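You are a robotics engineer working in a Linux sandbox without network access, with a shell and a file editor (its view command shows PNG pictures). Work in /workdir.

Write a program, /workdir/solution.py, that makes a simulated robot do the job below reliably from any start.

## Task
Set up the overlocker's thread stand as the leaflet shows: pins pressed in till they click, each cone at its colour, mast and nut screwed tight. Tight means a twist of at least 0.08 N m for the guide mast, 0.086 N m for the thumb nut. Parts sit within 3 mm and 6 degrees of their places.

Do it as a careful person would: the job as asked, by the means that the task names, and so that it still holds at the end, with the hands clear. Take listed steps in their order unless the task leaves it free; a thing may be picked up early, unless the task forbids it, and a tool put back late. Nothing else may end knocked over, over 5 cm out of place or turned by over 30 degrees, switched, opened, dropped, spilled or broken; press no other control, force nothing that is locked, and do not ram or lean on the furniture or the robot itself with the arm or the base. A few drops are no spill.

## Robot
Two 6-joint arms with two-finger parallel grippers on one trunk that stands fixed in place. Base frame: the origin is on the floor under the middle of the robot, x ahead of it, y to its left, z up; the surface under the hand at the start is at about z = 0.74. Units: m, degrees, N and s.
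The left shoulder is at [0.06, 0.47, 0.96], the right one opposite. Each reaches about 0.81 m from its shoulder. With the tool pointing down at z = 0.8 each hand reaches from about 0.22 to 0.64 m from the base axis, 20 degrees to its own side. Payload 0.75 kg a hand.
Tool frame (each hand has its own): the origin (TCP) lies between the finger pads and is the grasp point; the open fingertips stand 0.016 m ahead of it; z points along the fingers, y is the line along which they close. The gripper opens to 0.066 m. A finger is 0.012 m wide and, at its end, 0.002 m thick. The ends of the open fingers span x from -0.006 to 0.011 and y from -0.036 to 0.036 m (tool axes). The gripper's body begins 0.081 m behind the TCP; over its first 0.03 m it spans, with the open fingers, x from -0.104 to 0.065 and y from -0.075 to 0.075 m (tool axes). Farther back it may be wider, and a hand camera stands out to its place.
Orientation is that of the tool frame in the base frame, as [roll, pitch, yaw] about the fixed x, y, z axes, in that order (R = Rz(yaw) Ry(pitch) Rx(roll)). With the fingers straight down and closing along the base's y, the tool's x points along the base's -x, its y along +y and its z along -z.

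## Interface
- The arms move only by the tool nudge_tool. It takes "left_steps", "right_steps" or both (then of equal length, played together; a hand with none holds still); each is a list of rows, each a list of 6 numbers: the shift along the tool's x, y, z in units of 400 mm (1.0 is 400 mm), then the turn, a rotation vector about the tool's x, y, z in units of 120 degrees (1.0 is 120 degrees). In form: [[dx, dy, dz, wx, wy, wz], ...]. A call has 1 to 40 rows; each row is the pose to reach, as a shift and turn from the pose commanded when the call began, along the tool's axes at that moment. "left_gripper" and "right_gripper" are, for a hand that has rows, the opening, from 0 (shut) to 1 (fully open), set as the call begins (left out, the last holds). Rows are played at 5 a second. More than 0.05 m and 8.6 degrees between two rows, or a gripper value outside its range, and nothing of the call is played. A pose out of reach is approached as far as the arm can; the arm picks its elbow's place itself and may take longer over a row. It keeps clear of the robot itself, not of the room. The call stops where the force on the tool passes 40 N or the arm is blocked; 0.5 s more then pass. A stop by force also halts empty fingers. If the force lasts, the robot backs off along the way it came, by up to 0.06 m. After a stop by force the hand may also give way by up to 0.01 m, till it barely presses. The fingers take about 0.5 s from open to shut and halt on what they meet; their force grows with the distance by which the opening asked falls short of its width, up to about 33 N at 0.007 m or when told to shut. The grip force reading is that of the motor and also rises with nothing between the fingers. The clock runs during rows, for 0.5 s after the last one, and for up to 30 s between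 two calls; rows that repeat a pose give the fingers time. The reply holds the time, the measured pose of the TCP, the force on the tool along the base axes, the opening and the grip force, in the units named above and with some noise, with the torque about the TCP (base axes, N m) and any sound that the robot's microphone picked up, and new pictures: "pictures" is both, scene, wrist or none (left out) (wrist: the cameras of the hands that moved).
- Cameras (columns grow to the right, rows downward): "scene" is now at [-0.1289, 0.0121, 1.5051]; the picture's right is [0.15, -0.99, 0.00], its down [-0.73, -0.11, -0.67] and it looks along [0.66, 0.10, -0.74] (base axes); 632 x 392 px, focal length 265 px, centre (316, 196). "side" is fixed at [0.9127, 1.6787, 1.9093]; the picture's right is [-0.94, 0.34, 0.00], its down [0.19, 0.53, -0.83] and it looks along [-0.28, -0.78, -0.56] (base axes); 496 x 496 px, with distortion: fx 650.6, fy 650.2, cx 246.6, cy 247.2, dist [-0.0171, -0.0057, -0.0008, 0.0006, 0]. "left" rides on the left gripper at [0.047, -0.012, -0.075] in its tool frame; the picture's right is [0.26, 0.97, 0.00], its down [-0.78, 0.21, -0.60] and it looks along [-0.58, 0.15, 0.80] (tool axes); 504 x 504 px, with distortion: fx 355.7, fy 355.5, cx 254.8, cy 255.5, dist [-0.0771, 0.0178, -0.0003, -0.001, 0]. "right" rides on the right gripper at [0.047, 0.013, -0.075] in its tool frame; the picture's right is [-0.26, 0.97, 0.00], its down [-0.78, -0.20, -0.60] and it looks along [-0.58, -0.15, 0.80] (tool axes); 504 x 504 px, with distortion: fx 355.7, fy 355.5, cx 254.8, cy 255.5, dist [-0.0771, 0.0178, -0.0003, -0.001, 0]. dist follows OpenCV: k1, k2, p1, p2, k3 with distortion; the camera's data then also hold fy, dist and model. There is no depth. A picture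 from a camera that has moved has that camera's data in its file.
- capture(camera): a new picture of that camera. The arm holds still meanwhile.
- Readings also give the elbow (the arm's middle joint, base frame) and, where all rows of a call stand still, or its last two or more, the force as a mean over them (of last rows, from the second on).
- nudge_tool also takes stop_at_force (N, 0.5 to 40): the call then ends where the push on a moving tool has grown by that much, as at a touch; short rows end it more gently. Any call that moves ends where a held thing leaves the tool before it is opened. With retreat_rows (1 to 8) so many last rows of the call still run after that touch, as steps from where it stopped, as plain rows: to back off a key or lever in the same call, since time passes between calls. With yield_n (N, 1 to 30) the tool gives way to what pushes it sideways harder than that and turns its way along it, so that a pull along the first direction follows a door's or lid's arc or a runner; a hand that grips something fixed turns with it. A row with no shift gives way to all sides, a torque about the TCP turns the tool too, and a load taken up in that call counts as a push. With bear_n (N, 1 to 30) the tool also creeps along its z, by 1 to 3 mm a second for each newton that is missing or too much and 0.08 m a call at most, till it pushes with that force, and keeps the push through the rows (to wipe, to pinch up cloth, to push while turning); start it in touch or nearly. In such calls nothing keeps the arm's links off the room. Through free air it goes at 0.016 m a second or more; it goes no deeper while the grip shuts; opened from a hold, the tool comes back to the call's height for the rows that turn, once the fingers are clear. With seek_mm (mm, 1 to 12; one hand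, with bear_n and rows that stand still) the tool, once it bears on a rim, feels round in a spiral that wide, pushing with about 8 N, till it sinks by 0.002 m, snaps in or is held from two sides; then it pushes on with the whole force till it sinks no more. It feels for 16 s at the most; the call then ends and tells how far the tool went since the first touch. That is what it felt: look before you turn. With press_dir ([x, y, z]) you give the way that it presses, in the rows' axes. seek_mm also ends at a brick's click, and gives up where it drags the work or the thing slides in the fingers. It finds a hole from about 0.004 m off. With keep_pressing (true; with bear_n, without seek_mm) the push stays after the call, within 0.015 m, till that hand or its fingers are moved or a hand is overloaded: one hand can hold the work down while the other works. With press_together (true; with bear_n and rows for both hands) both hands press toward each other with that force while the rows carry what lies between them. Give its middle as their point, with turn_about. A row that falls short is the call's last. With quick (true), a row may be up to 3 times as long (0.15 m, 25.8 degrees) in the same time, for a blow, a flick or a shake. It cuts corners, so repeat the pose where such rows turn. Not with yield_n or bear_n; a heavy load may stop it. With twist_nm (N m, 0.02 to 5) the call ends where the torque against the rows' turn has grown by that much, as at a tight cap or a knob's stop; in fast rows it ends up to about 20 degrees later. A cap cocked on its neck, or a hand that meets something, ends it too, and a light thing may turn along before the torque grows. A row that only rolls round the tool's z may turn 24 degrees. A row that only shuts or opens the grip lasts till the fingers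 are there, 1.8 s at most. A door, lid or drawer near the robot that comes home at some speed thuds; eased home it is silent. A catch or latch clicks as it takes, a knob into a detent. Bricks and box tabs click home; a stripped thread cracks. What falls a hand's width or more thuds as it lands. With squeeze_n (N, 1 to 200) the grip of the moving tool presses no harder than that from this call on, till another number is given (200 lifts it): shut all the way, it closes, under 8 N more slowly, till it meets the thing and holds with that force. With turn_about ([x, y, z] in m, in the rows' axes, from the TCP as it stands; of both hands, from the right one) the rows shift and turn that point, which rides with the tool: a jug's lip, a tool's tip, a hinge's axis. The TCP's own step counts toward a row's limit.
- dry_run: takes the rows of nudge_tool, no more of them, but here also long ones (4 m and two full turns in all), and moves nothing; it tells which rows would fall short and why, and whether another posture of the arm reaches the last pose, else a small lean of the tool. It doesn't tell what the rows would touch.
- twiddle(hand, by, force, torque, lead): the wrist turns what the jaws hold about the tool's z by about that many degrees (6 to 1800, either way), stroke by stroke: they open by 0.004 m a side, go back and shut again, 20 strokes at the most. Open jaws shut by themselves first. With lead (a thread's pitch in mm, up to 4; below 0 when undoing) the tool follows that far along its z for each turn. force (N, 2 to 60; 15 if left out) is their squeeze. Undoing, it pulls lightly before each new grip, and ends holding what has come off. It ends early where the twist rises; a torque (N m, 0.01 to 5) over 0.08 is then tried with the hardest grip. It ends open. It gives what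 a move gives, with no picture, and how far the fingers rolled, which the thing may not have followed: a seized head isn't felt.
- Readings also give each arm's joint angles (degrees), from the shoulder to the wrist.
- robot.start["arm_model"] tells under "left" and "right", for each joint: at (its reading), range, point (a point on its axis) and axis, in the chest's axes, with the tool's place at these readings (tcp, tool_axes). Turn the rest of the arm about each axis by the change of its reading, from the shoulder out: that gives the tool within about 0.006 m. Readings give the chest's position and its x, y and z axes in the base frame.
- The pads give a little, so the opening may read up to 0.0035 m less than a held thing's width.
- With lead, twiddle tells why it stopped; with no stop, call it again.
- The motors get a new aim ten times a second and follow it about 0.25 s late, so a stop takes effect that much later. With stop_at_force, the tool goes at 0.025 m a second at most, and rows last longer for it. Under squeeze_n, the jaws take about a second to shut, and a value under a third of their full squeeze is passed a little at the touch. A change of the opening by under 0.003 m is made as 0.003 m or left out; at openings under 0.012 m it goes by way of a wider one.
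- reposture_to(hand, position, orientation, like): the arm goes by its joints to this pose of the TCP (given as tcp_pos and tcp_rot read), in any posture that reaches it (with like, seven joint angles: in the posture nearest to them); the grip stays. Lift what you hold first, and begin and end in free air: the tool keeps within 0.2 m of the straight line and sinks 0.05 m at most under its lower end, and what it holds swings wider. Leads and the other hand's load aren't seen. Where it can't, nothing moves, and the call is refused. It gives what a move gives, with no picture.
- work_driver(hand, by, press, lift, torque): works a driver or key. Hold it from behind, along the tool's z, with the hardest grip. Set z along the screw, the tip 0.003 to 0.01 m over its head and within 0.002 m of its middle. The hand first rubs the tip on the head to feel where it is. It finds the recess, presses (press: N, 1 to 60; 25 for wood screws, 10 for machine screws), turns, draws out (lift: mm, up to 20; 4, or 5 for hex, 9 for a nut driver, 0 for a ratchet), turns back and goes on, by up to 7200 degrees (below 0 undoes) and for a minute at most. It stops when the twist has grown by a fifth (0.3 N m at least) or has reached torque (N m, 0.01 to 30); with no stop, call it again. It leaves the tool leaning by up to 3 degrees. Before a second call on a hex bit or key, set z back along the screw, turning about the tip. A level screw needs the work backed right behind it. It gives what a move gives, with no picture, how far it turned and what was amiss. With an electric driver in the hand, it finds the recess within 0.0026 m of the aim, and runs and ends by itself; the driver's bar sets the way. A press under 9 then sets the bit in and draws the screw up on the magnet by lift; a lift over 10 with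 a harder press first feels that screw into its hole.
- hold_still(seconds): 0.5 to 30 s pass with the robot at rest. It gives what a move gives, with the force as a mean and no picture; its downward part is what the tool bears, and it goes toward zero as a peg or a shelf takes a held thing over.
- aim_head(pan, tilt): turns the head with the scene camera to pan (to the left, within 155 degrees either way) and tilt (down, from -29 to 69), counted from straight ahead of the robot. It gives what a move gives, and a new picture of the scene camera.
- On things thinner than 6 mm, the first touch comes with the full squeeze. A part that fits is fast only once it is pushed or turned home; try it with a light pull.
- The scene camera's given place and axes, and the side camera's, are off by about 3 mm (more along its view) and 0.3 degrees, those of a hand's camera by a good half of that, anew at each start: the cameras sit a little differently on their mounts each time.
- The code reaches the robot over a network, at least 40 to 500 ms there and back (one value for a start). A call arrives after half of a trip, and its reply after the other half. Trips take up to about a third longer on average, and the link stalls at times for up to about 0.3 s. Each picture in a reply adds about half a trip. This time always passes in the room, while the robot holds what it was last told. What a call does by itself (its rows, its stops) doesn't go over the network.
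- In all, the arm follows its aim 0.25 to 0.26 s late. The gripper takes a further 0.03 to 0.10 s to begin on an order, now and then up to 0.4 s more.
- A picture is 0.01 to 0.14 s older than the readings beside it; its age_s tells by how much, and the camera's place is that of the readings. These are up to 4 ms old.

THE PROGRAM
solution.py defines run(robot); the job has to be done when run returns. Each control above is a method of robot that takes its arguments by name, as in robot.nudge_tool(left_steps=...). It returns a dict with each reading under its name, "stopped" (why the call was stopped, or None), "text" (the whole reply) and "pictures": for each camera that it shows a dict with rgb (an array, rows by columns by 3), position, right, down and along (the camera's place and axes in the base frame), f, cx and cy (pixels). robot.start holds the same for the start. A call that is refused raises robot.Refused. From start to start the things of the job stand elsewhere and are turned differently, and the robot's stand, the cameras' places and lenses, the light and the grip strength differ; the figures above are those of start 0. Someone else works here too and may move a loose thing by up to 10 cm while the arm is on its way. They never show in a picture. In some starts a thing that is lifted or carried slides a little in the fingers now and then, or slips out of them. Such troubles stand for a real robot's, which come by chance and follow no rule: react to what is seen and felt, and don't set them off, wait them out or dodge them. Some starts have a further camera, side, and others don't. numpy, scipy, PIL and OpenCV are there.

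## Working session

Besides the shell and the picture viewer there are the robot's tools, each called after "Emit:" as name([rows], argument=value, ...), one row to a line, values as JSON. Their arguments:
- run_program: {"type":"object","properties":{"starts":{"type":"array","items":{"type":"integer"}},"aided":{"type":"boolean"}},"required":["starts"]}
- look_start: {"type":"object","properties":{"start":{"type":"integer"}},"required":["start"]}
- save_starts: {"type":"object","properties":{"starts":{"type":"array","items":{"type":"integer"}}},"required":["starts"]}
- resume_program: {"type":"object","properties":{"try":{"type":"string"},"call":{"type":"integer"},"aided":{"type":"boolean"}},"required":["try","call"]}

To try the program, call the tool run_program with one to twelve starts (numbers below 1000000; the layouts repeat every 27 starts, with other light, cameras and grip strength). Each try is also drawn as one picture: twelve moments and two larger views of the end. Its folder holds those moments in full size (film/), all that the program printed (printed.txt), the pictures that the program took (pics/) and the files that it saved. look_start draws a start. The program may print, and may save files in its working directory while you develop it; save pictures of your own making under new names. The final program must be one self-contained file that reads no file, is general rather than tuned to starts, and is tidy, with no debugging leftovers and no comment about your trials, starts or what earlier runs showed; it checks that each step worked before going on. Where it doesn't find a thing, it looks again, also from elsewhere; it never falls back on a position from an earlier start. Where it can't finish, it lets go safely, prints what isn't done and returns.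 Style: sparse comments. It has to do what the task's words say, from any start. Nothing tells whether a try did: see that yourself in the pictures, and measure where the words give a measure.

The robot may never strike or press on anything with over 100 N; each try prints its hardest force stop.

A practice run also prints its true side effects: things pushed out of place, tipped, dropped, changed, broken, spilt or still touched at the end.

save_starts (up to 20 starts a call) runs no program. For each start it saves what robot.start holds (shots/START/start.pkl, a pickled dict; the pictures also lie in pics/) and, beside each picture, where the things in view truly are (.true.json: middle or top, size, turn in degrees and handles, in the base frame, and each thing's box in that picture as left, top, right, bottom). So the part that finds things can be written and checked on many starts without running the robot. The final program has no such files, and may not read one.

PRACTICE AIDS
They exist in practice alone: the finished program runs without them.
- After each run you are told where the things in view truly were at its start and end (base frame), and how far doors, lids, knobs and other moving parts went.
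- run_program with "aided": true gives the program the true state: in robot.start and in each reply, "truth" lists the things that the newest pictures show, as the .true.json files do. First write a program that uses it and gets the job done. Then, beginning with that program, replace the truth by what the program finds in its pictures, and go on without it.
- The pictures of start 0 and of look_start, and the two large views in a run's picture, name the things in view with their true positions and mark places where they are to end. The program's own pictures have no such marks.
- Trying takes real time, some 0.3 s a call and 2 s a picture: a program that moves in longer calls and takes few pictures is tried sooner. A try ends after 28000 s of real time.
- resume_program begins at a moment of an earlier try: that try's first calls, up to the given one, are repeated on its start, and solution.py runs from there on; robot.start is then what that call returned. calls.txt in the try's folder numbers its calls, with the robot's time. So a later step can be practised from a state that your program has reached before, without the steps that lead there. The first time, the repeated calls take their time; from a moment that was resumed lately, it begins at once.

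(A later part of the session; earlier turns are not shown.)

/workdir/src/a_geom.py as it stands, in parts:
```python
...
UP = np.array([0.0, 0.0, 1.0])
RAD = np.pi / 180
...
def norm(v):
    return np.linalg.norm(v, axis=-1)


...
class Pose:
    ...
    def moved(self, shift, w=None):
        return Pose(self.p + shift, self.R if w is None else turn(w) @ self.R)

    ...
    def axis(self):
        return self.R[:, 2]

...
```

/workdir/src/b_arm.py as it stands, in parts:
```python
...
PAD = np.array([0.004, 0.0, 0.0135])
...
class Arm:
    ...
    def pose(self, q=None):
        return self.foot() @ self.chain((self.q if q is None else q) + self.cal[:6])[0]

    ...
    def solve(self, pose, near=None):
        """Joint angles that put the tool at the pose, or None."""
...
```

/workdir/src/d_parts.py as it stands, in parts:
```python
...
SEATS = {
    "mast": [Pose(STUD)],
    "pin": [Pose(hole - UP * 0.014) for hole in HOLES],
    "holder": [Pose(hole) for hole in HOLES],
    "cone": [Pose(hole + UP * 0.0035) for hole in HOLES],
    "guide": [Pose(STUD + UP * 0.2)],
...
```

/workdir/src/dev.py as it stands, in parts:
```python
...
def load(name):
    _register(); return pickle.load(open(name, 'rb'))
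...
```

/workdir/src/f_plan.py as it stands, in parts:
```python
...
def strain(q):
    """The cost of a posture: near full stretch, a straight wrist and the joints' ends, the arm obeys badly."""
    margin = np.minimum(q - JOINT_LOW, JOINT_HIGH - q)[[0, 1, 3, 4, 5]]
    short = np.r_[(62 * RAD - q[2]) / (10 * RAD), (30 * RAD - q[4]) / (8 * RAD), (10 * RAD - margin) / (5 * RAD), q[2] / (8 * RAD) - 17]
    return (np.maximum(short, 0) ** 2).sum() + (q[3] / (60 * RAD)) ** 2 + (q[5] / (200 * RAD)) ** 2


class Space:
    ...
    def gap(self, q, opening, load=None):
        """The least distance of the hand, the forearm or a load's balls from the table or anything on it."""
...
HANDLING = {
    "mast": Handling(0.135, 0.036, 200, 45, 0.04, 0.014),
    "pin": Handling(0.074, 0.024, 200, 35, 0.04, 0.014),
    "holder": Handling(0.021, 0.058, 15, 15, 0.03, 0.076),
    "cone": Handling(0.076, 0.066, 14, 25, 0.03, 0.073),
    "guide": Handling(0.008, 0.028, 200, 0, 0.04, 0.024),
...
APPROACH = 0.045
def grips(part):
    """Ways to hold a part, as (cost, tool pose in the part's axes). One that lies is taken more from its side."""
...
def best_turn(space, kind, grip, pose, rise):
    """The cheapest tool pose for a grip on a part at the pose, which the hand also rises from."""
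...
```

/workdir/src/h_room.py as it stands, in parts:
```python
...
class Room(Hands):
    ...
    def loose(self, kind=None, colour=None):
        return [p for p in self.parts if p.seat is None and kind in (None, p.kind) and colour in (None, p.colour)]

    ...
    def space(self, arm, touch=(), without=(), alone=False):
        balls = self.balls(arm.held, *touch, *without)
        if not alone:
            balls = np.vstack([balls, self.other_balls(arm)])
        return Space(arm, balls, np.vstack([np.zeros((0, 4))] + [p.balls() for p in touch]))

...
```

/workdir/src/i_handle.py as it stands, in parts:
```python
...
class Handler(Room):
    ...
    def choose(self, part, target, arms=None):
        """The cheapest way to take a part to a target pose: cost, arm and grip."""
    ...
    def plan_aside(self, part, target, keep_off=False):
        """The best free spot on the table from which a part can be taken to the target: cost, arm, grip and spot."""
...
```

```bash
cd /workdir && cat tools/sub.py tools/off.py st.sh oo.sh; grep -n -i -E "fetch|TROUBLE|aside|pick|STEP" runs/054_start29/out.txt | cut -c1-220 | sed -n 1,80p
```

```text
def sub(f, a, b, n=1):
    f = '/workdir/' + f; s = open(f).read()
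    assert s.count(a) >= 1, (f, a[:70])
    open(f, 'w').write(s.replace(a, b, n))
def cut(f, a, b, new):
    f = '/workdir/' + f; s = open(f).read(); i = s.index(a); j = s.index(b, i) if b else len(s)
    open(f, 'w').write(s[:i] + new + s[j:])
"""offline: from off import * gives the program's names"""
import glob,os,sys,pickle
sys.path.insert(0,'/workdir/tools')
os.makedirs('/tmp/off',exist_ok=True); _c=os.getcwd(); os.chdir('/tmp/off')
for _f in sorted(glob.glob('/workdir/src/[a-z]_*.py'))+['/workdir/src/dev.py']:
    exec(compile(open(_f).read(),_f,'exec'))
os.chdir(_c); _out=sys.stdout
from mont import mont
from tab import truth
def use(*fs):
    for f in fs: exec(compile(open(f).read(),f,'exec'),globals())
    return globals()
class Replay:
    class Refused(Exception): pass
    def __init__(s,run): s.L=pickle.load(open(f'/workdir/runs/{run}/log.pkl','rb')); s.start=s.L[0]['reply']; s.n=0
    def __getattr__(s,name):
        def g(**kw):
            s.n+=1; assert s.L[s.n]['call']==name,(s.n,name,s.L[s.n]['call']); return s.L[s.n]['reply']
        return g
def grid(v,o,ex,ey,nx,ny,res,major=0.01):
    """rectified view on a plane with a grid; centre at o"""
    gx,gy=np.meshgrid(np.arange(-nx,nx)*res,-np.arange(-ny,ny)*res)
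    u=v.project(np.array(o)+gx[...,None]*ex+gy[...,None]*ey).astype(np.float32)
    im=cv2.remap(v.rgb[:,:,::-1],u[...,0],u[...,1],cv2.INTER_CUBIC)
    m=int(round(major/res))
    im[ny%m::m,::4]=(255,160,0); im[::4,nx%m::m]=(255,160,0); im[ny,::2]=(0,255,0); im[::2,nx]=(0,255,0)
    return im
def overlay(v,model,pose,scale=2,im=None,col=(255,0,255)):
    if im is None: im=cv2.resize(v.rgb[:,:,::-1],None,fx=scale,fy=scale,interpolation=cv2.INTER_CUBIC)
    for kind,e in [model(pose.inv()(v.pose.p))]:
        for u in v.project(pose(e[:,:3])): cv2.circle(im,tuple(np.round((u+.5)*scale-.5).astype(int).tolist()),1,col,-1)
    return im
def gam(im,g=.55): return (255*(im/255.)**g).astype(np.uint8)
def elev(v,p,nx,ny,res,major=.01):
    d=unit(np.r_[(np.array(p)-v.pose.p)[:2],0]); return grid(v,p,cross(d,UP),UP,nx,ny,res,major)
#!/bin/bash
# st.sh run : one block per start: troubles, verdict
for d in /workdir/runs/$1*; do echo "== $(basename $d) $(grep -c '^CHECKPOINT' $d/out.txt 2>/dev/null) ck; last: $(grep '^CHECKPOINT' $d/out.txt | tail -1)"; sed "s/stops so far: [0-9]*\(, the hardest at [0-9]* N\)\?\( | \)\?//; s/; the commanded.*//" $d/out.txt | grep -v "HEARD [0-9]* *$" | grep -h "^TROUBLE\|^GIVEUP\|^DONE\|^JUDGE\|Error\|^Refused\|HEARD" | grep -v "heard: snap$" | sed 's/ | stops so far.*//' | awk '!(/HEARD/ && /twist|torque/)' | cut -c1-${2:-230} | head -${3:-14}; done
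#!/bin/bash
# oo.sh run [width] [extra grep-out] : out.txt without creep lines
/workdir/o.sh $1 600 | sed 's/stops so far: [0-9]*\(, the hardest at [0-9]* N\)\?\( | \)\?//; s/; the commanded pose is now the measured one//; s/ (the readings are from after the stop)//' | grep -v "creep\|kept\|HEARD [0-9]* *\$${3:+\|$3}" | sed 's/np.float64//g; s/array//g' | cut -c1-${2:-200}
1:STEP find the parts
6:STEP bring the base into reach
8:aside holder 0.0 left [0.55 0.5  0.74]
9:pick holder left tilt 15 (51, np.float64(0.77), array([ 0.08, -0.23,  0.12]), 'T:0.0,0.6,z-0.1,tilt0/0.0') None
49:STEP put mast 1 of 1 in its place
50:fetch mast 0 [0.7] 206.2
51:pick mast left tilt 35 (136, np.float64(0.72), array([ 0.84, -0.19,  0.15]), 'T:-1.1,1.9,z-0.0,tilt0/0.2') None
98:STEP screw the mast tight
119:STEP put pin 1 of 4 in its place
120:fetch pin 2 [3.2] 432.9
121:pick pin left tilt 45 (59, np.float64(0.84), array([ 1.07, -0.18,  0.51]), 'T:-2.9,0.8,z-0.7,tilt0/0.1') None
164:STEP put pin 2 of 4 in its place
165:fetch pin 1 [0.7] 541.3
166:pick pin left tilt 25 (59, np.float64(0.81), array([-0.18, -0.3 ,  0.49]), 'T:-2.6,1.7,z-0.6,tilt0/0.2') None
201:STEP put pin 3 of 4 in its place
202:fetch pin 0 [0.5] 632.9
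203:pick pin left tilt 25 (62, np.float64(0.85), array([-1.65, -0.21,  0.73]), 'T:-1.6,1.1,z-0.8,tilt0/0.3') None
245:STEP put pin 4 of 4 in its place
246:fetch pin 3 [0.5] 737.8
247:pick pin left tilt 25 (63, np.float64(0.86), array([1.72, 0.3 , 0.54]), 'T:-2.7,1.5,z-0.6,tilt0/0.2') None
285:STEP put holder 1 of 4 in its place
286:fetch holder 2 [12.5] 842.3
287:pick holder right tilt 45 (63, np.float64(0.94), array([ 0.54, -0.1 , -0.17]), 'T:0.5,-0.9,z0.3,tilt0/0.0') None
295:TROUBLE put holder 1 of 4 in its place : the holder can't be brought to its place @ mount/thread/bring 329
315:STEP put holder 1 of 4 in its place
316:fetch holder 2 [12.3] 975.7
317:pick holder right tilt 45 (61, np.float64(0.91), array([ 0.27, -0.07, -0.25]), 'T:1.3,-1.3,z0.5,tilt0/0.0') None
325:TROUBLE put holder 1 of 4 in its place : the holder can't be brought to its place @ mount/thread/bring 371
346:STEP put holder 1 of 4 in its place
347:fetch holder 2 [13.2] 1111.3
348:pick holder right tilt 45 (61, np.float64(0.91), array([ 0.74, -0.07, -0.11]), 'T:1.1,-1.5,z0.7,tilt0/0.0') None
395:STEP put holder 2 of 4 in its place
396:fetch holder 1 [2.8] 1241.6
397:pick holder left tilt 15 (61, np.float64(1.0), array([ 0.25, -0.12,  0.91]), 'T:-1.8,-2.0,z-0.8,tilt0/0.0') None
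447:STEP put holder 3 of 4 in its place
448:fetch holder 3 [1.0] 1354.6
449:pick holder left tilt 25 (57, np.float64(0.85), array([ 0.79, -0.66,  0.14]), 'T:-3.9,0.4,z-0.8,tilt0/0.0') None
496:STEP put holder 4 of 4 in its place
497:fetch holder 0 [0.3] 1452.2
498:pick holder left tilt 5 (59, np.float64(0.89), array([ 0.17, -0.35,  0.54]), 'T:-0.7,-0.9,z-0.4,tilt0/0.0') None
551:STEP put cone 1 of 4 in its place
552:fetch cone 3 [18.7] 1562.7
553:aside blue cone 1.4 right [ 0.31 -0.07  0.74]
554:pick blue cone right tilt 25 (95, np.float64(0.86), array([-0.35, -0.27,  1.  ]), 'T:1.4,1.0,z-0.8,tilt0/0.1') 0.9999997
568:fetch cone 3 [0.7] 1607.5
569:pick blue cone left tilt 25 (95, np.float64(0.83), array([-1.24, -0.42,  0.3 ]), 'T:1.9,-1.0,z-0.8,tilt0/0.0') 0.9999997
605:STEP put cone 2 of 4 in its place
606:fetch cone 2 [3.3] 1675.9
607:pick red cone right tilt 45 (95, np.float64(0.94), array([ 0.92, -0.29,  0.25]), 'T:0.9,0.0,z-0.5,tilt0/0.0') 0.9999997
641:STEP put cone 3 of 4 in its place
642:fetch cone 1 [0.9] 1743.9
643:pick green cone right tilt 35 (93, np.float64(0.87), array([-0.27, -0.24,  0.64]), 'T:1.6,0.1,z-0.5,tilt0/0.1') 0.9999997
676:STEP put cone 4 of 4 in its place
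677:fetch cone 0 [0.0] 1803.7
678:pick yellow cone right tilt 25 (97, np.float64(0.87), array([-0.51, -0.35,  0.84]), 'T:2.5,0.8,z-0.7,tilt0/0.1') 0.9999997
717:STEP put guide 1 of 1 in its place
718:fetch guide 0 [0.8] 1872.9
719:pick guide left tilt 10 (205, np.float64(0.96), array([ 0.24, -0.24, -0.17]), 'T:-2.8,-1.2,z-0.9,tilt0/0.5 yaw-96') None
775:STEP put nut 1 of 1 in its place
776:fetch nut 0 [8.1] 2002.7
777:aside nut 3.7 right [ 0.32 -0.09  0.74]
778:pick nut right tilt 25 (50, np.float64(0.74), array([ 0.12,  0.05, -0.02]), 'T:2.0,-1.5,z0.9,tilt0/0.0') None
792:fetch nut 0 [0.7] 2051.7
793:pick nut left tilt 25 (55, np.float64(0.82), array([-0.32, -0.91, -0.54]), 'T:2.0,-1.4,z0.5,tilt0/0.0') None
830:STEP set the guide straight
877:STEP screw the nut tight
891:STEP check the stand
```

```bash
cd /workdir && cat src/c_view.py src/e_find.py
```

```text
# ---------------------------------------------------------------- pictures

class View:
    """A picture, with the pose of its camera worked out from the arm's current calibration."""

    def __init__(self, picture, arm, other):
        self.rgb = picture["rgb"]
        self.K = np.array([[picture["f"], 0, picture["cx"]], [0, picture.get("fy", picture["f"]), picture["cy"]], [0, 0, 1]])
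        self.dist = np.array(picture.get("dist", np.zeros(5)), float)
        self.arm, self.q, self.opening = arm, arm.q.copy(), arm.opening
        self.tools = {hand: hand.pose() for hand in (arm, other)}
        self.maps, self.anchored = {}, False
        self.update()

    def update(self):
        self.pose = self.arm.camera(self.q)

    def project(self, points):
        c = (np.asarray(points, float) - self.pose.p) @ self.pose.R
        xy = np.clip(c[..., :2] / np.maximum(c[..., 2:], 1e-3), -1.5, 1.5)
        x, y = xy[..., 0], xy[..., 1]
        r2 = x * x + y * y
        k1, k2, p1, p2, k3 = self.dist
        g = 1 + r2 * (k1 + r2 * (k2 + r2 * k3))
        u = x * g + 2 * p1 * x * y + p2 * (r2 + 2 * x * x)
        v = y * g + p1 * (r2 + 2 * y * y) + 2 * p2 * x * y
        return np.stack([self.K[0, 0] * u + self.K[0, 2], self.K[1, 1] * v + self.K[1, 2]], -1)

    def rays(self, pixels):
        pixels = np.asarray(pixels, float)
        xy = cv2.undistortPoints(pixels.reshape(-1, 1, 2), self.K, self.dist).reshape(pixels.shape)
        return unit(np.concatenate([xy, np.ones_like(xy[..., :1])], -1) @ self.pose.R.T)

    def on_level(self, pixels, z):
        d = self.rays(pixels)
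        return self.pose.p + d * ((z - self.pose.p[2]) / np.minimum(d[..., 2], -1e-3))[..., None]

    def map(self, kind):
        if kind not in self.maps:
            self.maps[kind] = np.ascontiguousarray(MAPS[kind](self), np.float32)
        return self.maps[kind]

    def without(self, points, margin):
        """A copy in which all is left out that lies behind the points' outline."""
        view, free = copy(self), self.map("free").copy()
        outline = cv2.convexHull(self.project(points).astype(np.int32))
        cv2.polylines(cv2.fillConvexPoly(free, outline, 0), [outline], True, 0, int(2 * margin * self.K[0, 0] / norm(points[0] - self.pose.p)) + 1)
        view.maps = {"free": free}
        return view

    def carried(self, arm):
        """A copy that has moved with an arm's tool since the picture was taken, and so shows its load where it is now."""
        self.map("free")
        view = copy(self)
        view.pose = arm.pose() @ self.tools[arm].inv() @ self.pose
        return view

    def sample(self, kind, pixels):
        grid = pixels.reshape(-1, 2).astype(np.float32)
        n = len(grid)
        grid = np.resize(grid, (n // 1024 + 1, 1024, 2))
        image = self.map(kind)
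        out = cv2.remap(image, grid, None, cv2.INTER_LINEAR, borderValue=0)
        return out.reshape(grid.shape[0] * 1024, -1)[:n].reshape(pixels.shape[:-1] + image.shape[2:])


def free_map(view):
    """1 where the picture is not covered by the hand's own fingers."""
    free = np.ones(view.rgb.shape[:2], np.uint8)
    tool = view.arm.pose(view.q)
    for side in (1, -1):
        outline = view.project(tool((FINGER[:12] + [0, view.opening / 2, 0]) * [1, side, 1]))
        border, foot = len(free) * (0.5 + 0.6 * side), view.project(tool([0.02, side * (view.opening / 2 + 0.005), -0.06]))
        outline = np.vstack([outline, foot, [border, outline[8:, 1].min()], [border, 2 * len(free)]])
        cv2.fillConvexPoly(free, cv2.convexHull(outline.round().astype(np.int32)), 0)
    return cv2.erode(free, np.ones((7, 7), np.uint8), borderValue=0)


def table_tones(view):
    pixels = view.project(GRID[35:120:3, 45:-45:3] + UP * TABLE)
    return view.sample("log", pixels)[view.sample("free", pixels) > 0.9]


def tint_of(tones):
    return tones[..., [0, 2]] - tones[..., 1:2]


def tone_map(view):
    """Redness, blueness and brightness of each pixel against the table's wood."""
    tones = table_tones(view)
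    wood = tones[norm(tint_of(tones) - view.arm.wood) < 0.07, 1]
    light = np.median(wood) if len(wood) > 20 else 4.9
    return np.dstack([tint_of(view.map("log")) - view.arm.wood, view.map("log")[..., 1] - light])


def colour_map(name):
    low, high = np.array(TONES[name], np.float32).T
    return lambda view: np.clip(np.minimum(view.map("tone") - low, high - view.map("tone")).min(2) * 15 + 0.5, 0, 1)


def grain_map(view):
    """The direction of edges as a doubled angle, longer the clearer the edge."""
    dx, dy = (cv2.Sobel(view.map("log"), cv2.CV_32F, *d, scale=0.125) for d in ((1, 0), (0, 1)))
    xx, xy, yy = (dx * dx).sum(2), (dx * dy).sum(2), (dy * dy).sum(2)
    return np.dstack([xx - yy, 2 * xy]) * (view.map("free") / (xx + yy + 0.005))[..., None]


TONES = {
    "yellow": ((-0.3, 0.28), (-5, -0.6), (-1.2, 1)), "green": ((-3, -0.6), (-1, 0.05), (-1.8, 1)),
    "red": ((0.62, 3), (-0.1, 1), (-3, 0.3)), "blue": ((-2, -0.3), (0.58, 2), (-2, 0.5)),
    "nut": ((0.16, 0.6), (-1, 0.03), (-0.7, 0.6)), "holder": ((-0.32, 0.02), (0.08, 0.45), (-3, -0.3)),
    "plastic": ((-0.38, -0.12), (0.17, 0.48), (0.05, 2)), "wood": ((-0.07, 0.08), (-0.14, 0.1), (-0.8, 0.8)),
    "steel": ((-0.45, -0.05), (0.06, 0.55), (-1.6, 0.1)),
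}
MAPS = {
    "free": free_map,
    "rgb": lambda v: cv2.GaussianBlur(v.rgb.astype(np.float32), (0, 0), 0.6),
    "log": lambda v: np.log(v.map("rgb") + 4),
    "white": lambda v: cv2.GaussianBlur(255 * (v.rgb.min(2) / 200) ** 1.6, (0, 0), 0.6),
    "tone": tone_map,
    "grain": lambda v: cv2.GaussianBlur(grain_map(v), (0, 0), 0.8),
    "busy": lambda v: norm(v.map("grain")) > 0.5,
    **{name: colour_map(name) for name in TONES},
}
CELL = 0.004
GRID = np.stack(np.meshgrid(np.arange(0.14, 0.84, CELL), np.arange(-0.68, 0.68, CELL), 0, indexing="ij"), -1)[:, :, 0]


def segment(a, b, n):
    """Points and tangents of an edge. Seen from the camera, the thing lies to the tangent's left."""
    a, b = np.array(a, float), np.array(b, float)
    return np.hstack([a + ((np.arange(n) + 0.5) / n)[:, None] * (b - a), np.tile(unit(b - a), (n, 1))])


def circle(centre, radius, n, way=1):
    a = (np.arange(n) + 0.5) * 2 * np.pi / n
    out = np.c_[np.cos(a), np.sin(a), np.zeros(n)]
    return np.hstack([centre + radius * out, way * cross(UP, out)])


def find_edges(view, kind, pose, edges, reach):
    """Looks across each edge of a model for the step in the map: pixels, inward normals, strengths."""
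    points = pose(edges[:, :3])
    u = view.project(points)
    t = unit(view.project(points + edges[:, 3:] @ pose.R.T * 1e-4) - u)
    n = np.c_[t[:, 1], -t[:, 0]]
    s = np.arange(-reach - 1, reach + 1.1, 0.5)
    line = u[:, None] + s[:, None] * n[:, None]
    values = sum(view.sample(kind, line + k * t[:, None]) for k in (-1, 0, 1)) / 3
    free = view.sample("free", line) > 0.99
    step, s = values[:, 4:] - values[:, :-4], s[2:-2]
    step = (norm(step) if step.ndim == 3 else step) * (free[:, 4:] & free[:, :-4])
    peak = (step[:, 1:-1] >= step[:, :-2]) & (step[:, 1:-1] > step[:, 2:]) & (step[:, :-2] * step[:, 2:] != 0)
    k = np.argmax(peak * step[:, 1:-1] * np.exp(-0.8 * (s[1:-1] / reach) ** 2), 1) + 1
    i = np.arange(len(k))
    a, b, c = step[i, k - 1], step[i, k], step[i, k + 1]
    offset = s[k] + 0.5 * np.clip(0.5 * (a - c) / np.minimum(a - 2 * b + c, -1e-6), -1, 1)
    ground = values[i, k + 2]
    ground = (norm(ground) if ground.ndim == 2 else np.abs(ground)) + 15
    return u + n * offset[:, None], n, np.maximum(b, 0) * peak[i, k - 1] / ground, free[:, len(s) // 2 + 2]


def search(model, views, pose, changes):
    """The pose, changed by the one of the given shifts and turns under which the model's edges show best."""
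    score, count = 0, 1
    for view in views:
        edges = model(pose.inv()(view.pose.p))[1]
        edges = edges[::len(edges) // 100 + 1]
        points = pose(edges[:, :3])
        t = unit(view.project(points + edges[:, 3:] @ pose.R.T * 1e-4) - view.project(points))
        across = np.c_[t[:, 1] ** 2 - t[:, 0] ** 2, -2 * t[:, 0] * t[:, 1]]
        pixels = view.project(points + changes[:, None, :3] + cross(changes[:, None, 3:], points - pose.p))
        score = score + (view.sample("grain", pixels) * across).sum((1, 2))
        count += view.sample("free", pixels).sum(1).max()
    best = changes[np.argmax(score)]
    return pose.moved(best[:3], best[3:]), np.max(score) / count


def lattice(*spans):
    """All combinations of changes; a span is (direction of six numbers, reach, step)."""
    steps = [np.arange(-int(reach / step), int(reach / step) + 1) * step for _, reach, step in spans]
    return np.stack(np.meshgrid(*steps), -1).reshape(-1, len(spans)) @ np.array([s[0] for s in spans], float)


class Fit:
    """Fits a thing's pose to the edges in some views. Spread is the prior's, in shift and turn."""

    def __init__(self, model, views, pose, spread, reaches=(8, 4, 2.5), faint=0.06):
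        prior, spread = pose, np.maximum(spread, 1e-6)
        for reach in reaches:
            found = []
            for view in views:
                kind, edges = model(pose.inv()(view.pose.p))
                pixels, normals, strength, shown = find_edges(view, kind, pose, edges, reach)
                found.append((view, edges[shown, :3], pixels[shown], normals[shown], strength[shown]))
            trust = np.concatenate([np.clip(f[4] / faint - 1, 0, 1) for f in found])
            for scale in (reach / 2, reach / 3, reach / 4, reach / 5):
                miss, J = self.misses(found, pose)
                scale = max(scale, 0.6)
                w = trust / (1 + (miss / scale) ** 2) ** 2
                self.info = J.T @ (J * w[:, None])
                pull = (2 * scale / spread) ** 2
                d = np.linalg.solve(self.info + np.diag(pull), pull * pose.to(prior) - J.T @ (w * miss))
                pose = pose.moved(d[:3], d[3:])
        miss = self.misses(found, pose)[0]
        good = (np.abs(miss) < 1) & (trust > 0.3)
        self.pose, self.count, self.share = pose, int(good.sum()), good.sum() / max(len(good), 1)
        self.rms = np.sqrt((miss[good] ** 2).sum() / max(self.count, 1))
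        self.doubt = np.sqrt(np.diag(np.linalg.inv(self.info + np.diag(1 / spread ** 2))))

    @staticmethod
    def misses(found, pose):
        misses, rows = [], []
        for view, local, pixels, normals, _ in found:
            points = pose(local)
            u = view.project(points[None] + np.vstack([np.zeros(3), np.eye(3) * 1e-5])[:, None])
            along = (u * normals).sum(-1)
            slope = (along[1:] - along[0]).T / 1e-5
            misses.append(along[0] - (pixels * normals).sum(-1))
            rows.append(np.hstack([slope, cross(points - pose.p, slope)]))
        return np.concatenate(misses), np.vstack(rows)


# ---------------------------------------------------------------- finding

X, Y, Z, ROLL, PITCH, YAW = np.eye(6)
ON_TABLE = np.array([0.01, 0.01, 0.001, 0.003, 0.003, 0.1])
RACK_FLOOR, RACK_TOP = 0.006, 0.028


def level_map(views, kind, height):
    """A map's mean over the views on a level above the table, and how many views show each cell."""
    total = count = 0
    for view in views:
        pixels = view.project(GRID + UP * (TABLE + height))
        free = view.sample("free", pixels) * np.minimum(1, 0.6 / norm(GRID + UP * TABLE - view.pose.p)) ** 2
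        total, count = total + view.sample(kind, pixels) * free, count + free
    return (total / (count + 0.3)).astype(np.float32), count


def peaks(score, n, apart):
    score, found = score.copy(), []
    for _ in range(n):
        i = np.unravel_index(np.argmax(score), score.shape)
        found.append((score[i], GRID[i]))
        score[norm(GRID - GRID[i]) < apart] = -np.inf
    return found


def match(image, inside, around, reach, yaws=(0,)):
    """How well each cell is the origin of a shape that is set off from its surroundings, and the yaw of that."""
    cells = np.stack(np.meshgrid(*[np.arange(-int(reach / CELL), int(reach / CELL) + 1) * CELL] * 2, 0, indexing="ij"), -1)[:, :, 0]
    scores = []
    for yaw in yaws:
        x, y, _ = np.moveaxis(cells @ rz(yaw), -1, 0)
        a, b = inside(x, y), around(x, y)
        scores.append(cv2.filter2D(image, -1, (a / a.sum() - b / b.sum()).astype(np.float32), borderType=cv2.BORDER_CONSTANT))
    return np.max(scores, 0), np.array(yaws)[np.argmax(scores, 0)]


def cell_of(point):
    return tuple(np.clip(np.round((np.array(point) - GRID[0, 0])[..., :2] / CELL).astype(int), 0, np.array(GRID.shape[:2]) - 1).T)


def shown(view, points):
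    return view.sample("free", view.project(points)) > 0.9


def hidden(eye, points, balls):
    """Which of the points the balls hide from the eye."""
    ways, to = unit(points - eye), balls[:, :3] - eye
    along = ways @ to.T
    off = (to ** 2).sum(1) - along ** 2
    return ((off < (balls[:, 3] + 0.002) ** 2) & (along > 0) & (along < norm(points - eye)[:, None] - 0.008)).any(1)


def share_of(views, colour, points):
    """How much of the points has the colour, over the views that show them."""
    seen = [view.sample(colour, view.project(points))[shown(view, points)] for view in views]
    return np.concatenate(seen).sum() / (sum(map(len, seen)) + 1e-6)


def fit_base_freely(view, guess):
    """The base's pose in all six directions, as an uncalibrated camera sees it."""
    spread = np.r_[[0.03] * 3, [0.06] * 3]
    rough = Fit(base_rim, [view], guess, spread, (20, 12, 8))
    return Fit(base_model, [view], rough.pose, spread, (8, 5, 3, 2.5))


def base_guesses(views):
    def out(x, y):
        return np.maximum(abs(x) - 0.15, abs(y) - 0.06)
    score, yaws = match(level_map(views, "plastic", BASE_TOP)[0], lambda x, y: out(x, y) < -0.005,
                        lambda x, y: abs(out(x, y) - 0.015) < 0.01, 0.19, np.arange(0, 180, 6) * RAD)
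    return [flat(*p[:2], yaws[cell_of(p)] + half) for s, p in peaks(score, 2, 0.1) if s > 0.2 for half in (0, np.pi)]


def sight_base(view, guess=None):
    """A good fit of the bare base in one view, or None."""
    for pose in [guess] if guess else base_guesses([view]):
        if shown(view, pose(BASE_EDGES[:, :3])).mean() > 0.5:
            fit = fit_base_freely(view, pose)
            labels = [share_of([view], c, fit.pose([hole - Y[:3] * 0.038])) for c, hole in zip(COLOURS, HOLES)]
            if fit.count > 110 and fit.share > 0.8 and sum(labels) > 1.5:
                return fit
    return None


def calibrate(arms, sightings, base):
    """Fits both arms' errors and the base's pose to sightings (view, base in the camera, information)."""
    prior = 1 / np.r_[CAL_SPREAD, CAL_SPREAD, 0.05, 0.05, 0.3] ** 2
    floor = np.diag(np.r_[[0.0002] * 3, [0.04 * RAD] * 3] ** 2)
    for round_ in range(8):
        H, g = np.diag(prior), -prior * np.r_[arms[0].cal, arms[1].cal, 0, 0, 0]
        for view, relative, info in sightings:
            view.update()
            seen = view.pose @ relative
            Jc = view.arm.camera_jacobian(view.q)
            Jc[:3] += cross(Jc[3:].T, seen.p - view.pose.p).T
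            J = np.zeros((6, len(prior)))
            k = 18 * arms.index(view.arm)
            J[:, k:k + 18] = Jc
            J[[0, 1, 5], [36, 37, 38]] = -1
            miss = seen.to(base)
            W = np.linalg.inv((0.3 ** 2 * np.linalg.inv(info + np.eye(6)) + floor) * max(1, norm(relative.p) / 0.5) ** 4)
            W /= 1 + (miss @ W @ miss / 24 if round_ > 2 else 0)
            H += J.T @ W @ J
            g += J.T @ W @ miss
        d = np.linalg.solve(H, g)
        arms[0].cal, arms[1].cal = arms[0].cal + d[:18], arms[1].cal + d[18:36]
        base = base.moved(np.r_[d[36:38], 0], UP * d[38])
    return base


def nearest_views(part, views, n=5):
    views = [view for view in views if shown(view, part.balls()[:, :3]).mean() > 0.25]
    return sorted(views, key=lambda view: norm(view.pose.p - part.pose.p))[:n]


def swing(pose, point, axis):
    """The change of a pose that turns it about an axis through the point."""
    return np.r_[cross(axis, pose.p - point), axis]


def slide(way):
    return np.r_[way, 0, 0, 0]


def over_table(part, pose, changes):
    """Those of the changes that do not sink the part into the table, or else the ones that do so least."""
    balls = part.balls(pose)
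    lowest = ((changes[:, None, :3] + cross(changes[:, None, 3:], balls[:, :3] - pose.p))[..., 2] + balls[:, 2] - balls[:, 3]).min(1)
    return changes[lowest >= min(TABLE - 0.002, lowest.max())]


def locate(part, views, reach):
    """Fits a loose part, starting from where it was thought to be."""
    if not (views := nearest_views(part, views)):
        return None
    step = max(reach / 12, norm(views[0].pose.p - part.pose.p) / 250)
    close, spread, pose = [(X, 2 * step, step), (Y, 2 * step, step)], ON_TABLE, part.pose
    model = part.above(RACK_TOP - RACK_FLOOR + 0.002) if part.kind in RODS and not part.fallen else part.model
    pose = search(model, views, pose, lattice((X, reach, step), (Y, reach, step)))[0]
    if part.kind == "guide":
        pose = search(model, views, pose, lattice(*close, (Z, 0.014, 0.0035), (YAW, 0.06, 0.02)))[0]
        return Fit(model, views, pose, np.array([0.01, 0.01, 0.01, 0.15, 0.1, 0.1]), (6, 4, 2.5))
    if part.fallen:
        middle, across = pose(UP * LENGTH[part.kind] / 2), unit(cross(UP, pose.axis))
        angle = 2 * step / max(LENGTH[part.kind], 0.05)
        turns = [(swing(pose, middle, axis), 3 * angle, angle) for axis in (across, cross(across, pose.axis))]
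        pose = search(model, views, pose, over_table(part, pose, lattice(*turns, (slide(across), 2 * step, step), (Z, 2 * step, step))))[0]
        pose = search(model, views, pose, lattice((slide(pose.axis), 0.02, 0.001)))[0]
        return Fit(model, views, pose, np.r_[[0.002] * 3, [0.05] * 3], (3, 2.5))
    if part.kind in RODS:
        lean = step / LENGTH[part.kind]
        pose = search(model, views, pose, lattice((ROLL + Y * 0.02, 6 * lean, lean), (PITCH - X * 0.02, 6 * lean, lean), *close))[0]
        spread = np.array([0.003, 0.003, 0.001, 0.04, 0.04, 0.1])
    return Fit(model, views, pose, spread, (3, 2.5))


def rod_map(views, radius, heights):
    """Where an upright rod's two sides show."""
    total = count = 0
    cells = GRID.astype(np.float32)
    for view in views:
        side = unit(cross(cells - view.pose.p, UP)) * radius
        for height in heights:
            points = cells + UP * (TABLE + height)
            pixels = view.project(points)
            t, wide = unit(view.project(points + UP * 0.002) - pixels), view.project(points + side) - pixels
            across = np.stack([t[..., 1] ** 2 - t[..., 0] ** 2, -2 * t[..., 0] * t[..., 1]], -1)
            weight = view.sample("free", pixels) * np.minimum(1, 0.5 / norm(points - view.pose.p)) ** 2
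            total = total + weight * np.minimum(*[(view.sample("grain", pixels + k * wide) * across).sum(-1) for k in (1, -1)])
            count = count + weight
    return total / (count + len(heights))


def candidates(views, kind, colour, n):
    """The likeliest places of a kind of part, as (score, pose)."""
    if kind == "guide":
        def out(x, y):
            return np.minimum(np.maximum(abs(x) - 0.125, abs(y - BAR) - 0.008), np.maximum(abs(x) - 0.008, abs(y + 0.02) - 0.032))
        score, yaws = match(level_map(views, "plastic", 0.018)[0], lambda x, y: out(x, y) < 0,
                            lambda x, y: abs(out(x, y) - 0.016) < 0.008, 0.17, np.arange(0, 360, 5) * RAD)
        return [(s, flat(*p[:2], yaws[cell_of(p)], TABLE + 0.006)) for s, p in peaks(score, n, 0.04)]
    if kind in ("pin", "mast"):
        score = rod_map(views, 0.004, (0.04, 0.06, 0.08)) if kind == "pin" else rod_map(views, 0.0062, (0.08, 0.13, 0.18))
        return [(s, flat(*p[:2])) for s, p in peaks(score, n, 0.024)]
    return [(s, flat(*p[:2])) for s, p in blobs(views, kind, colour, 0, n)]


def blobs(views, kind, colour, floor, n):
    """Round patches of a part's colour over a floor, as (score, point)."""
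    height, inner, outer = {"cone": (0.05, 0.022, 0.045), "holder": (0.012, 0.02, 0.04), "nut": (0.012, 0.012, 0.024)}[kind]
    score, _ = match(level_map(views, colour or kind, floor + height)[0], lambda x, y: np.hypot(x, y) < inner,
                     lambda x, y: abs(np.hypot(x, y) - outer) < 0.005, outer + 0.006)
    return peaks(score, n, 2 * inner)


def strays(views, kind, colour, open_):
    """The likeliest poses of a part that has fallen somewhere on the open cells, as (score, pose)."""
    half, radius = LENGTH[kind] / 2, {"pin": 0.004, "mast": 0.007, "cone": 0.024}.get(kind, 0.012)
    if kind in ("holder", "nut"):
        ways = [(yaw, lean) for lean in (0, 15, 30, 90, 108, 180) for yaw in range(0, 360, 20 if lean % 180 else 360)]
        spots = [(s, p, 0, floor) for floor in (0.004, BASE_TOP) for s, p in blobs(views, kind, colour, floor, 8) if open_[cell_of(p)]]
    else:
        ways, spots = list(product((0, 180), np.array([84, 90, 96]) + 5 * (kind == "cone"))), []
        for floor in 0.002, 0.012:
            score, yaws = match(level_map(views, colour or "steel", floor + radius)[0], lambda x, y: (abs(x) < half) & (abs(y) <= radius),
                                lambda x, y: (abs(x) < half) & (abs(abs(y) - radius - 0.012) < 0.004), half + 0.02, np.arange(0, 180, 3) * RAD)
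            spots += [(s, p, yaws[cell_of(p)], floor) for s, p in peaks(score * open_, 4, half)]
    found = []
    for score, point, heading, floor in sorted(spots, key=first)[-1 if colour else -4:]:
        middle = point + UP * (TABLE + floor + radius)
        poses = [Pose(middle, rz(heading + yaw * RAD) @ ry(lean * RAD)) @ Pose(-UP * half) for yaw, lean in ways]
        near = nearest_views(part := Part(kind, poses[0]), views, 4)
        shifts = lattice((X, 0.009, 0.003), (Y, 0.009, 0.003), (Z, 0.009, 0.003))
        tried = [search(part.model, near, pose, over_table(part, pose, shifts)) for pose in poses if near]
        found += [(score, pose) for pose, _ in sorted(tried, key=lambda t: -t[1])[:3]]
    return found
```

```bash
cd /workdir && sed -n 285,396p runs/054_start29/out.txt | grep -v creep | cut -c1-200 | head -70
cat > /tmp/t29.py <<'E'
import sys; sys.path.insert(0,'/workdir/tools')
from off import *
J=load('/workdir/runs/054_start29/ck_pin4.pkl')
print(J.base.pose.p, J.base.pose.yaw/RAD)
for p in J.loose(): print(p, p.pose.p)
for slot in range(4):
    tgt=J.base.pose@SEATS['holder'][slot]
    print('slot',slot,tgt.p,[norm((tgt.p-a.shoulder)[:2]).round(3) for a in J.arms])
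    for p in J.loose('holder'):
        c,a,g=J.choose(p,tgt); print('   ',p.pose.p,round(c,1),a and a.name, g and round(np.arccos(-g.axis[2])/RAD), 'pick only',round(J.choose(p,None)[0],1))
tgt=J.base.pose@SEATS['holder'][2]
for p in J.loose('holder'):
    t=time.time(); pl=J.plan_aside(p,tgt); print(p.pose.p,pl[0],pl[1] and pl[1].name,pl[3] and pl[3].p,time.time()-t)
E
python3 /tmp/t29.py
```

```text
STEP put holder 1 of 4 in its place
fetch holder 2 [12.5] 842.3
pick holder right tilt 45 (63, np.float64(0.94), array([ 0.54, -0.1 , -0.17]), 'T:0.5,-0.9,z0.3,tilt0/0.0') None
    kept 21
  gripped 0.0372 15.8 [ 0.28 -1.12 -0.95]
TROUBLE put holder 1 of 4 in its place : the holder can't be brought to its place @ mount/thread/bring 329
RECOVER
put away holder 1.4 [ 0.32 -0.1   0.74]
  held 49 0.89 [-0.12 -0.04  0.17] [-0.03  0.    0.  ] T:1.4,-0.8,z-0.0,tilt0/0.3
    kept 22
  base found 812 0.99 [-0.12  0.03 -0.04]
  sits holder 23 0.09 [ 0.22 -0.02 11.21] [ 0.27 -0.09 -0.  ] T:-34.6,126.7,z-29.2,tilt0/0.3
    kept 23
  sits holder 30 0.12 [-0.08 -0.05 11.84] [-0.19 -0.09 -0.  ] T:-103.0,105.0,z-29.8,tilt0/0.2
    kept 24
  sits holder 17 0.07 [-0.12 -0.19 11.7 ] [-0.06 -0.02 -0.  ] T:-171.7,83.6,z-29.7,tilt0/0.1
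    kept 25
  sits holder 31 0.15 [-0.13 -0.09 10.12] [-1.56 -0.04  0.  ] T:-240.3,61.4,z-28.1,tilt0/1.6
    kept 26
stock [('holder', [305.0, 181.0, 740.0], 0), ('holder', [547.0, 496.0, 740.0], 0), ('holder', [298.0, 292.0, 740.0], 0), ('holder', [320.0, -101.0, 740.0], 0), ('yellow cone', [554.0, -257.0, 740.0], 
CHECKPOINT rec359 359 975.7
STEP put holder 1 of 4 in its place
fetch holder 2 [12.3] 975.7
pick holder right tilt 45 (61, np.float64(0.91), array([ 0.27, -0.07, -0.25]), 'T:1.3,-1.3,z0.5,tilt0/0.0') None
    kept 27
  gripped 0.0372 16.1 [-0.74 -0.53 -1.49]
TROUBLE put holder 1 of 4 in its place : the holder can't be brought to its place @ mount/thread/bring 371
RECOVER
put away holder 2.3 [ 0.34 -0.09  0.74]
  held 49 0.89 [ 0.02 -0.03  0.04] [ 0.06  0.13 -0.  ] T:1.3,-1.5,z0.0,tilt0/0.2
    kept 28
  base found 785 0.99 [ 0.16 -0.1  -0.01]
  sits holder 20 0.08 [-0.52 -0.51 -6.8 ] [ 2.7   2.32 -0.01] T:-34.6,127.9,z-11.2,tilt0/3.6
    kept 29
  sits holder 21 0.09 [-0.37  0.07  8.09] [ 0.82  0.79 -0.  ] T:-102.9,105.2,z-26.1,tilt0/1.1
    kept 30
  sits holder 14 0.06 [-0.09  0.06 13.87] [0.51 1.61 0.  ] T:-172.1,83.5,z-31.9,tilt0/1.7
    kept 31
  sits holder 30 0.14 [-0.38 -0.26 10.69] [-2.34  0.04 -0.  ] T:-240.1,61.4,z-28.7,tilt0/2.3
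    kept 32
stock [('holder', [305.0, 181.0, 740.0], 0), ('holder', [547.0, 497.0, 741.0], 0), ('holder', [298.0, 292.0, 740.0], 0), ('holder', [344.0, -92.0, 739.0], 0), ('yellow cone', [554.0, -256.0, 739.0], 0
CHECKPOINT rec400 400 1111.3
STEP put holder 1 of 4 in its place
fetch holder 2 [13.2] 1111.3
pick holder right tilt 45 (61, np.float64(0.91), array([ 0.74, -0.07, -0.11]), 'T:1.1,-1.5,z0.7,tilt0/0.0') None
    kept 33
  gripped 0.037 15.7 [-0.86 -2.46 -0.45]
    anchor right 28 0.78 [-0.08  0.24  0.09]
    anchor left 52 1.0 [ 0.17 -0.07  0.36]
  held 81 0.65 [-0.05 -0.4   0.43] [ 0.12  0.42 -0.  ] T:-0.2,-0.1,z-0.3,tilt0/0.2
    kept 34
  peek 15.1
    anchor right 41 0.95 [-0.05  0.37  0.18]
  lean 59 0.79 [0.22 0.22] [ 0.19 -0.03] T:-0.1,-0.0,z-0.1,tilt0/0.2
    kept 35
  try [-0.37 -0.33 -4.92] [4.9 4.5 1.9]
    anchor right 39 0.89 [ 0.02  0.45 -0.42]
    anchor left 44 1.0 [ 0.08 -0.08  0.08]
  held 90 0.73 [-0.12 -0.31  0.49] [-0.23  0.03  0.01] T:-0.0,0.2,z-0.1,tilt1/0.8
    kept 36
  in [-1.15 -1.22 -6.92] [5.8 2.8 2.3]
  down [-0.35 -0.62  0.72] [-5.  -5.8  5.5]
    anchor right 89 0.96 [0.27 0.16 0.31]
    anchor left 45 1.0 [-0.09  0.06  0.4 ]
  sits holder 66 0.79 [-0.26 -0.08  0.02] [ 0.65 -0.26  0.  ] T:-0.8,-1.0,z-0.0,tilt0/0.7
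    kept 37
  left holder T:-1.1,-1.2,z-0.0,tilt0/0.0
CHECKPOINT holder1 441 1241.6
STEP put holder 2 of 4 in its place
fetch holder 1 [2.8] 1241.6
[0.44 0.1  0.74] 17.500290456856412
holder [0.3  0.29 0.74]
holder [0.55 0.5  0.74]
holder [0.31 0.18 0.74]
holder [ 0.36 -0.07  0.74]
yellow cone [ 0.55 -0.26  0.74]
green cone [ 0.45 -0.09  0.74]
red cone [ 0.4  -0.2   0.74]
blue cone [ 0.57 -0.11  0.74]
guide [0.45 0.44 0.75]
nut [ 0.31 -0.21  0.74]
slot 0 [0.34 0.05 0.76] [np.float64(0.502), np.float64(0.593)]
    [0.3  0.29 0.74] 0.5 left 5 pick only 0.5
    [0.55 0.5  0.74] 0.0 left 15 pick only 0.0
    [0.31 0.18 0.74] 0.3 left 5 pick only 0.3
    [ 0.36 -0.07  0.74] 0.2 right 15 pick only 0.0
slot 1 [0.41 0.07 0.76] [np.float64(0.527), np.float64(0.646)]
    [0.3  0.29 0.74] 2.8 left 15 pick only 0.5
    [0.55 0.5  0.74] 2.9 left 15 pick only 0.0
    [0.31 0.18 0.74] 3.0 left 15 pick only 0.3
    [ 0.36 -0.07  0.74] 3.0 right 35 pick only 0.0
slot 2 [0.48 0.1  0.76] [np.float64(0.56), np.float64(0.703)]
    [0.3  0.29 0.74] 15.3 left 25 pick only 0.5
    [0.55 0.5  0.74] 15.5 left 25 pick only 0.0
    [0.31 0.18 0.74] 15.5 left 25 pick only 0.3
    [ 0.36 -0.07  0.74] 12.5 right 45 pick only 0.0
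slot 3 [0.54 0.12 0.76] [np.float64(0.599), np.float64(0.762)]
    [0.3  0.29 0.74] 1.2 left 25 pick only 0.5
    [0.55 0.5  0.74] 1.0 left 25 pick only 0.0
    [0.31 0.18 0.74] 1.2 left 25 pick only 0.3
    [ 0.36 -0.07  0.74] 0.6 left 25 pick only 0.0
[0.3  0.29 0.74] 15.848813107525977 left [0.46 0.59 0.74] 30.237000703811646
[0.55 0.5  0.74] 15.48120137419014 left [0.51 0.34 0.74] 32.14224147796631
[0.31 0.18 0.74] 15.602787343953667 left [0.46 0.59 0.74] 36.06660509109497
[ 0.36 -0.07  0.74] 13.330006472379258 right [ 0.36 -0.06  0.74] 20.28331995010376
```

```bash
cd /workdir && cat > /tmp/t29.py <<'E'
import sys; sys.path.insert(0,'/workdir/tools')
from off import *
J=load('/workdir/runs/054_start29/ck_pin4.pkl')
tgt=J.base.pose@SEATS['holder'][2]
p=J.loose('holder')[3]; how=HANDLING['holder']
for arm in J.arms:
    there=J.space(arm,without=[p],alone=True)
    for cost,grip in sorted(grips(p),key=first):
        c,tool=best_turn(there,'holder',grip,tgt,how.drop+0.02)
        if c<25:
            poses=[tool, tool.moved(-tool.axis*APPROACH), tool.moved(UP*(how.drop+.02))]
            qs=[arm.solve(x) for x in poses]
            print(arm.name,round(np.arccos(-grip.axis[2]*.99999)/RAD),grip(PAD)[2].round(3),'gripcost',round(cost,1),'there',round(c,1),[round(there.gap(q,how.opening)*1e3) for q in qs],[round(strain(q),1) for q in qs],(qs[0]/RAD).round(),(qs[2]/RAD).round())
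E
python3 /tmp/t29.py
```

```text
left 15 0.021 gripcost 0.0 there 17.2 [5, 22, 16] [np.float64(5.9), np.float64(10.6), np.float64(11.2)] [ 47.  62.  40. -15.  85. 124.] [ 47.  58.  29. -16.  99. 121.]
left 25 0.021 gripcost 4.0 there 11.3 [5, 21, 13] [np.float64(2.9), np.float64(4.5), np.float64(5.1)] [34. 60. 47. 21. 80. 67.] [34. 54. 40. 21. 91. 72.]
left 15 0.029 gripcost 4.0 there 17.3 [8, 22, 13] [np.float64(5.8), np.float64(11.2), np.float64(12.6)] [ 47.  61.  40. -15.  86. 124.] [ 47.  59.  27. -16. 101. 120.]
left 15 0.029 gripcost 6.2 there 13.8 [6, 26, 13] [np.float64(3.5), np.float64(6.2), np.float64(8.1)] [37. 60. 44. 11. 82. 62.] [37. 55. 34. 11. 96. 65.]
left 25 0.029 gripcost 8.0 there 10.5 [7, 33, 9] [np.float64(2.8), np.float64(4.7), np.float64(5.6)] [34. 60. 46. 21. 81. 67.] [34. 54. 39. 21. 93. 73.]
right 45 0.021 gripcost 2.2 there 9.2 [5, 17, 49] [np.float64(2.9), np.float64(0.7), np.float64(2.5)] [ 47.  62.  50.  42.  33. -56.] [ 47.  54.  47.  34.  42. -46.]
right 45 0.029 gripcost 6.2 there 8.2 [6, 20, 49] [np.float64(2.5), np.float64(0.7), np.float64(2.7)] [ 47.  61.  50.  41.  33. -55.] [ 47.  53.  47.  33.  43. -45.]
```

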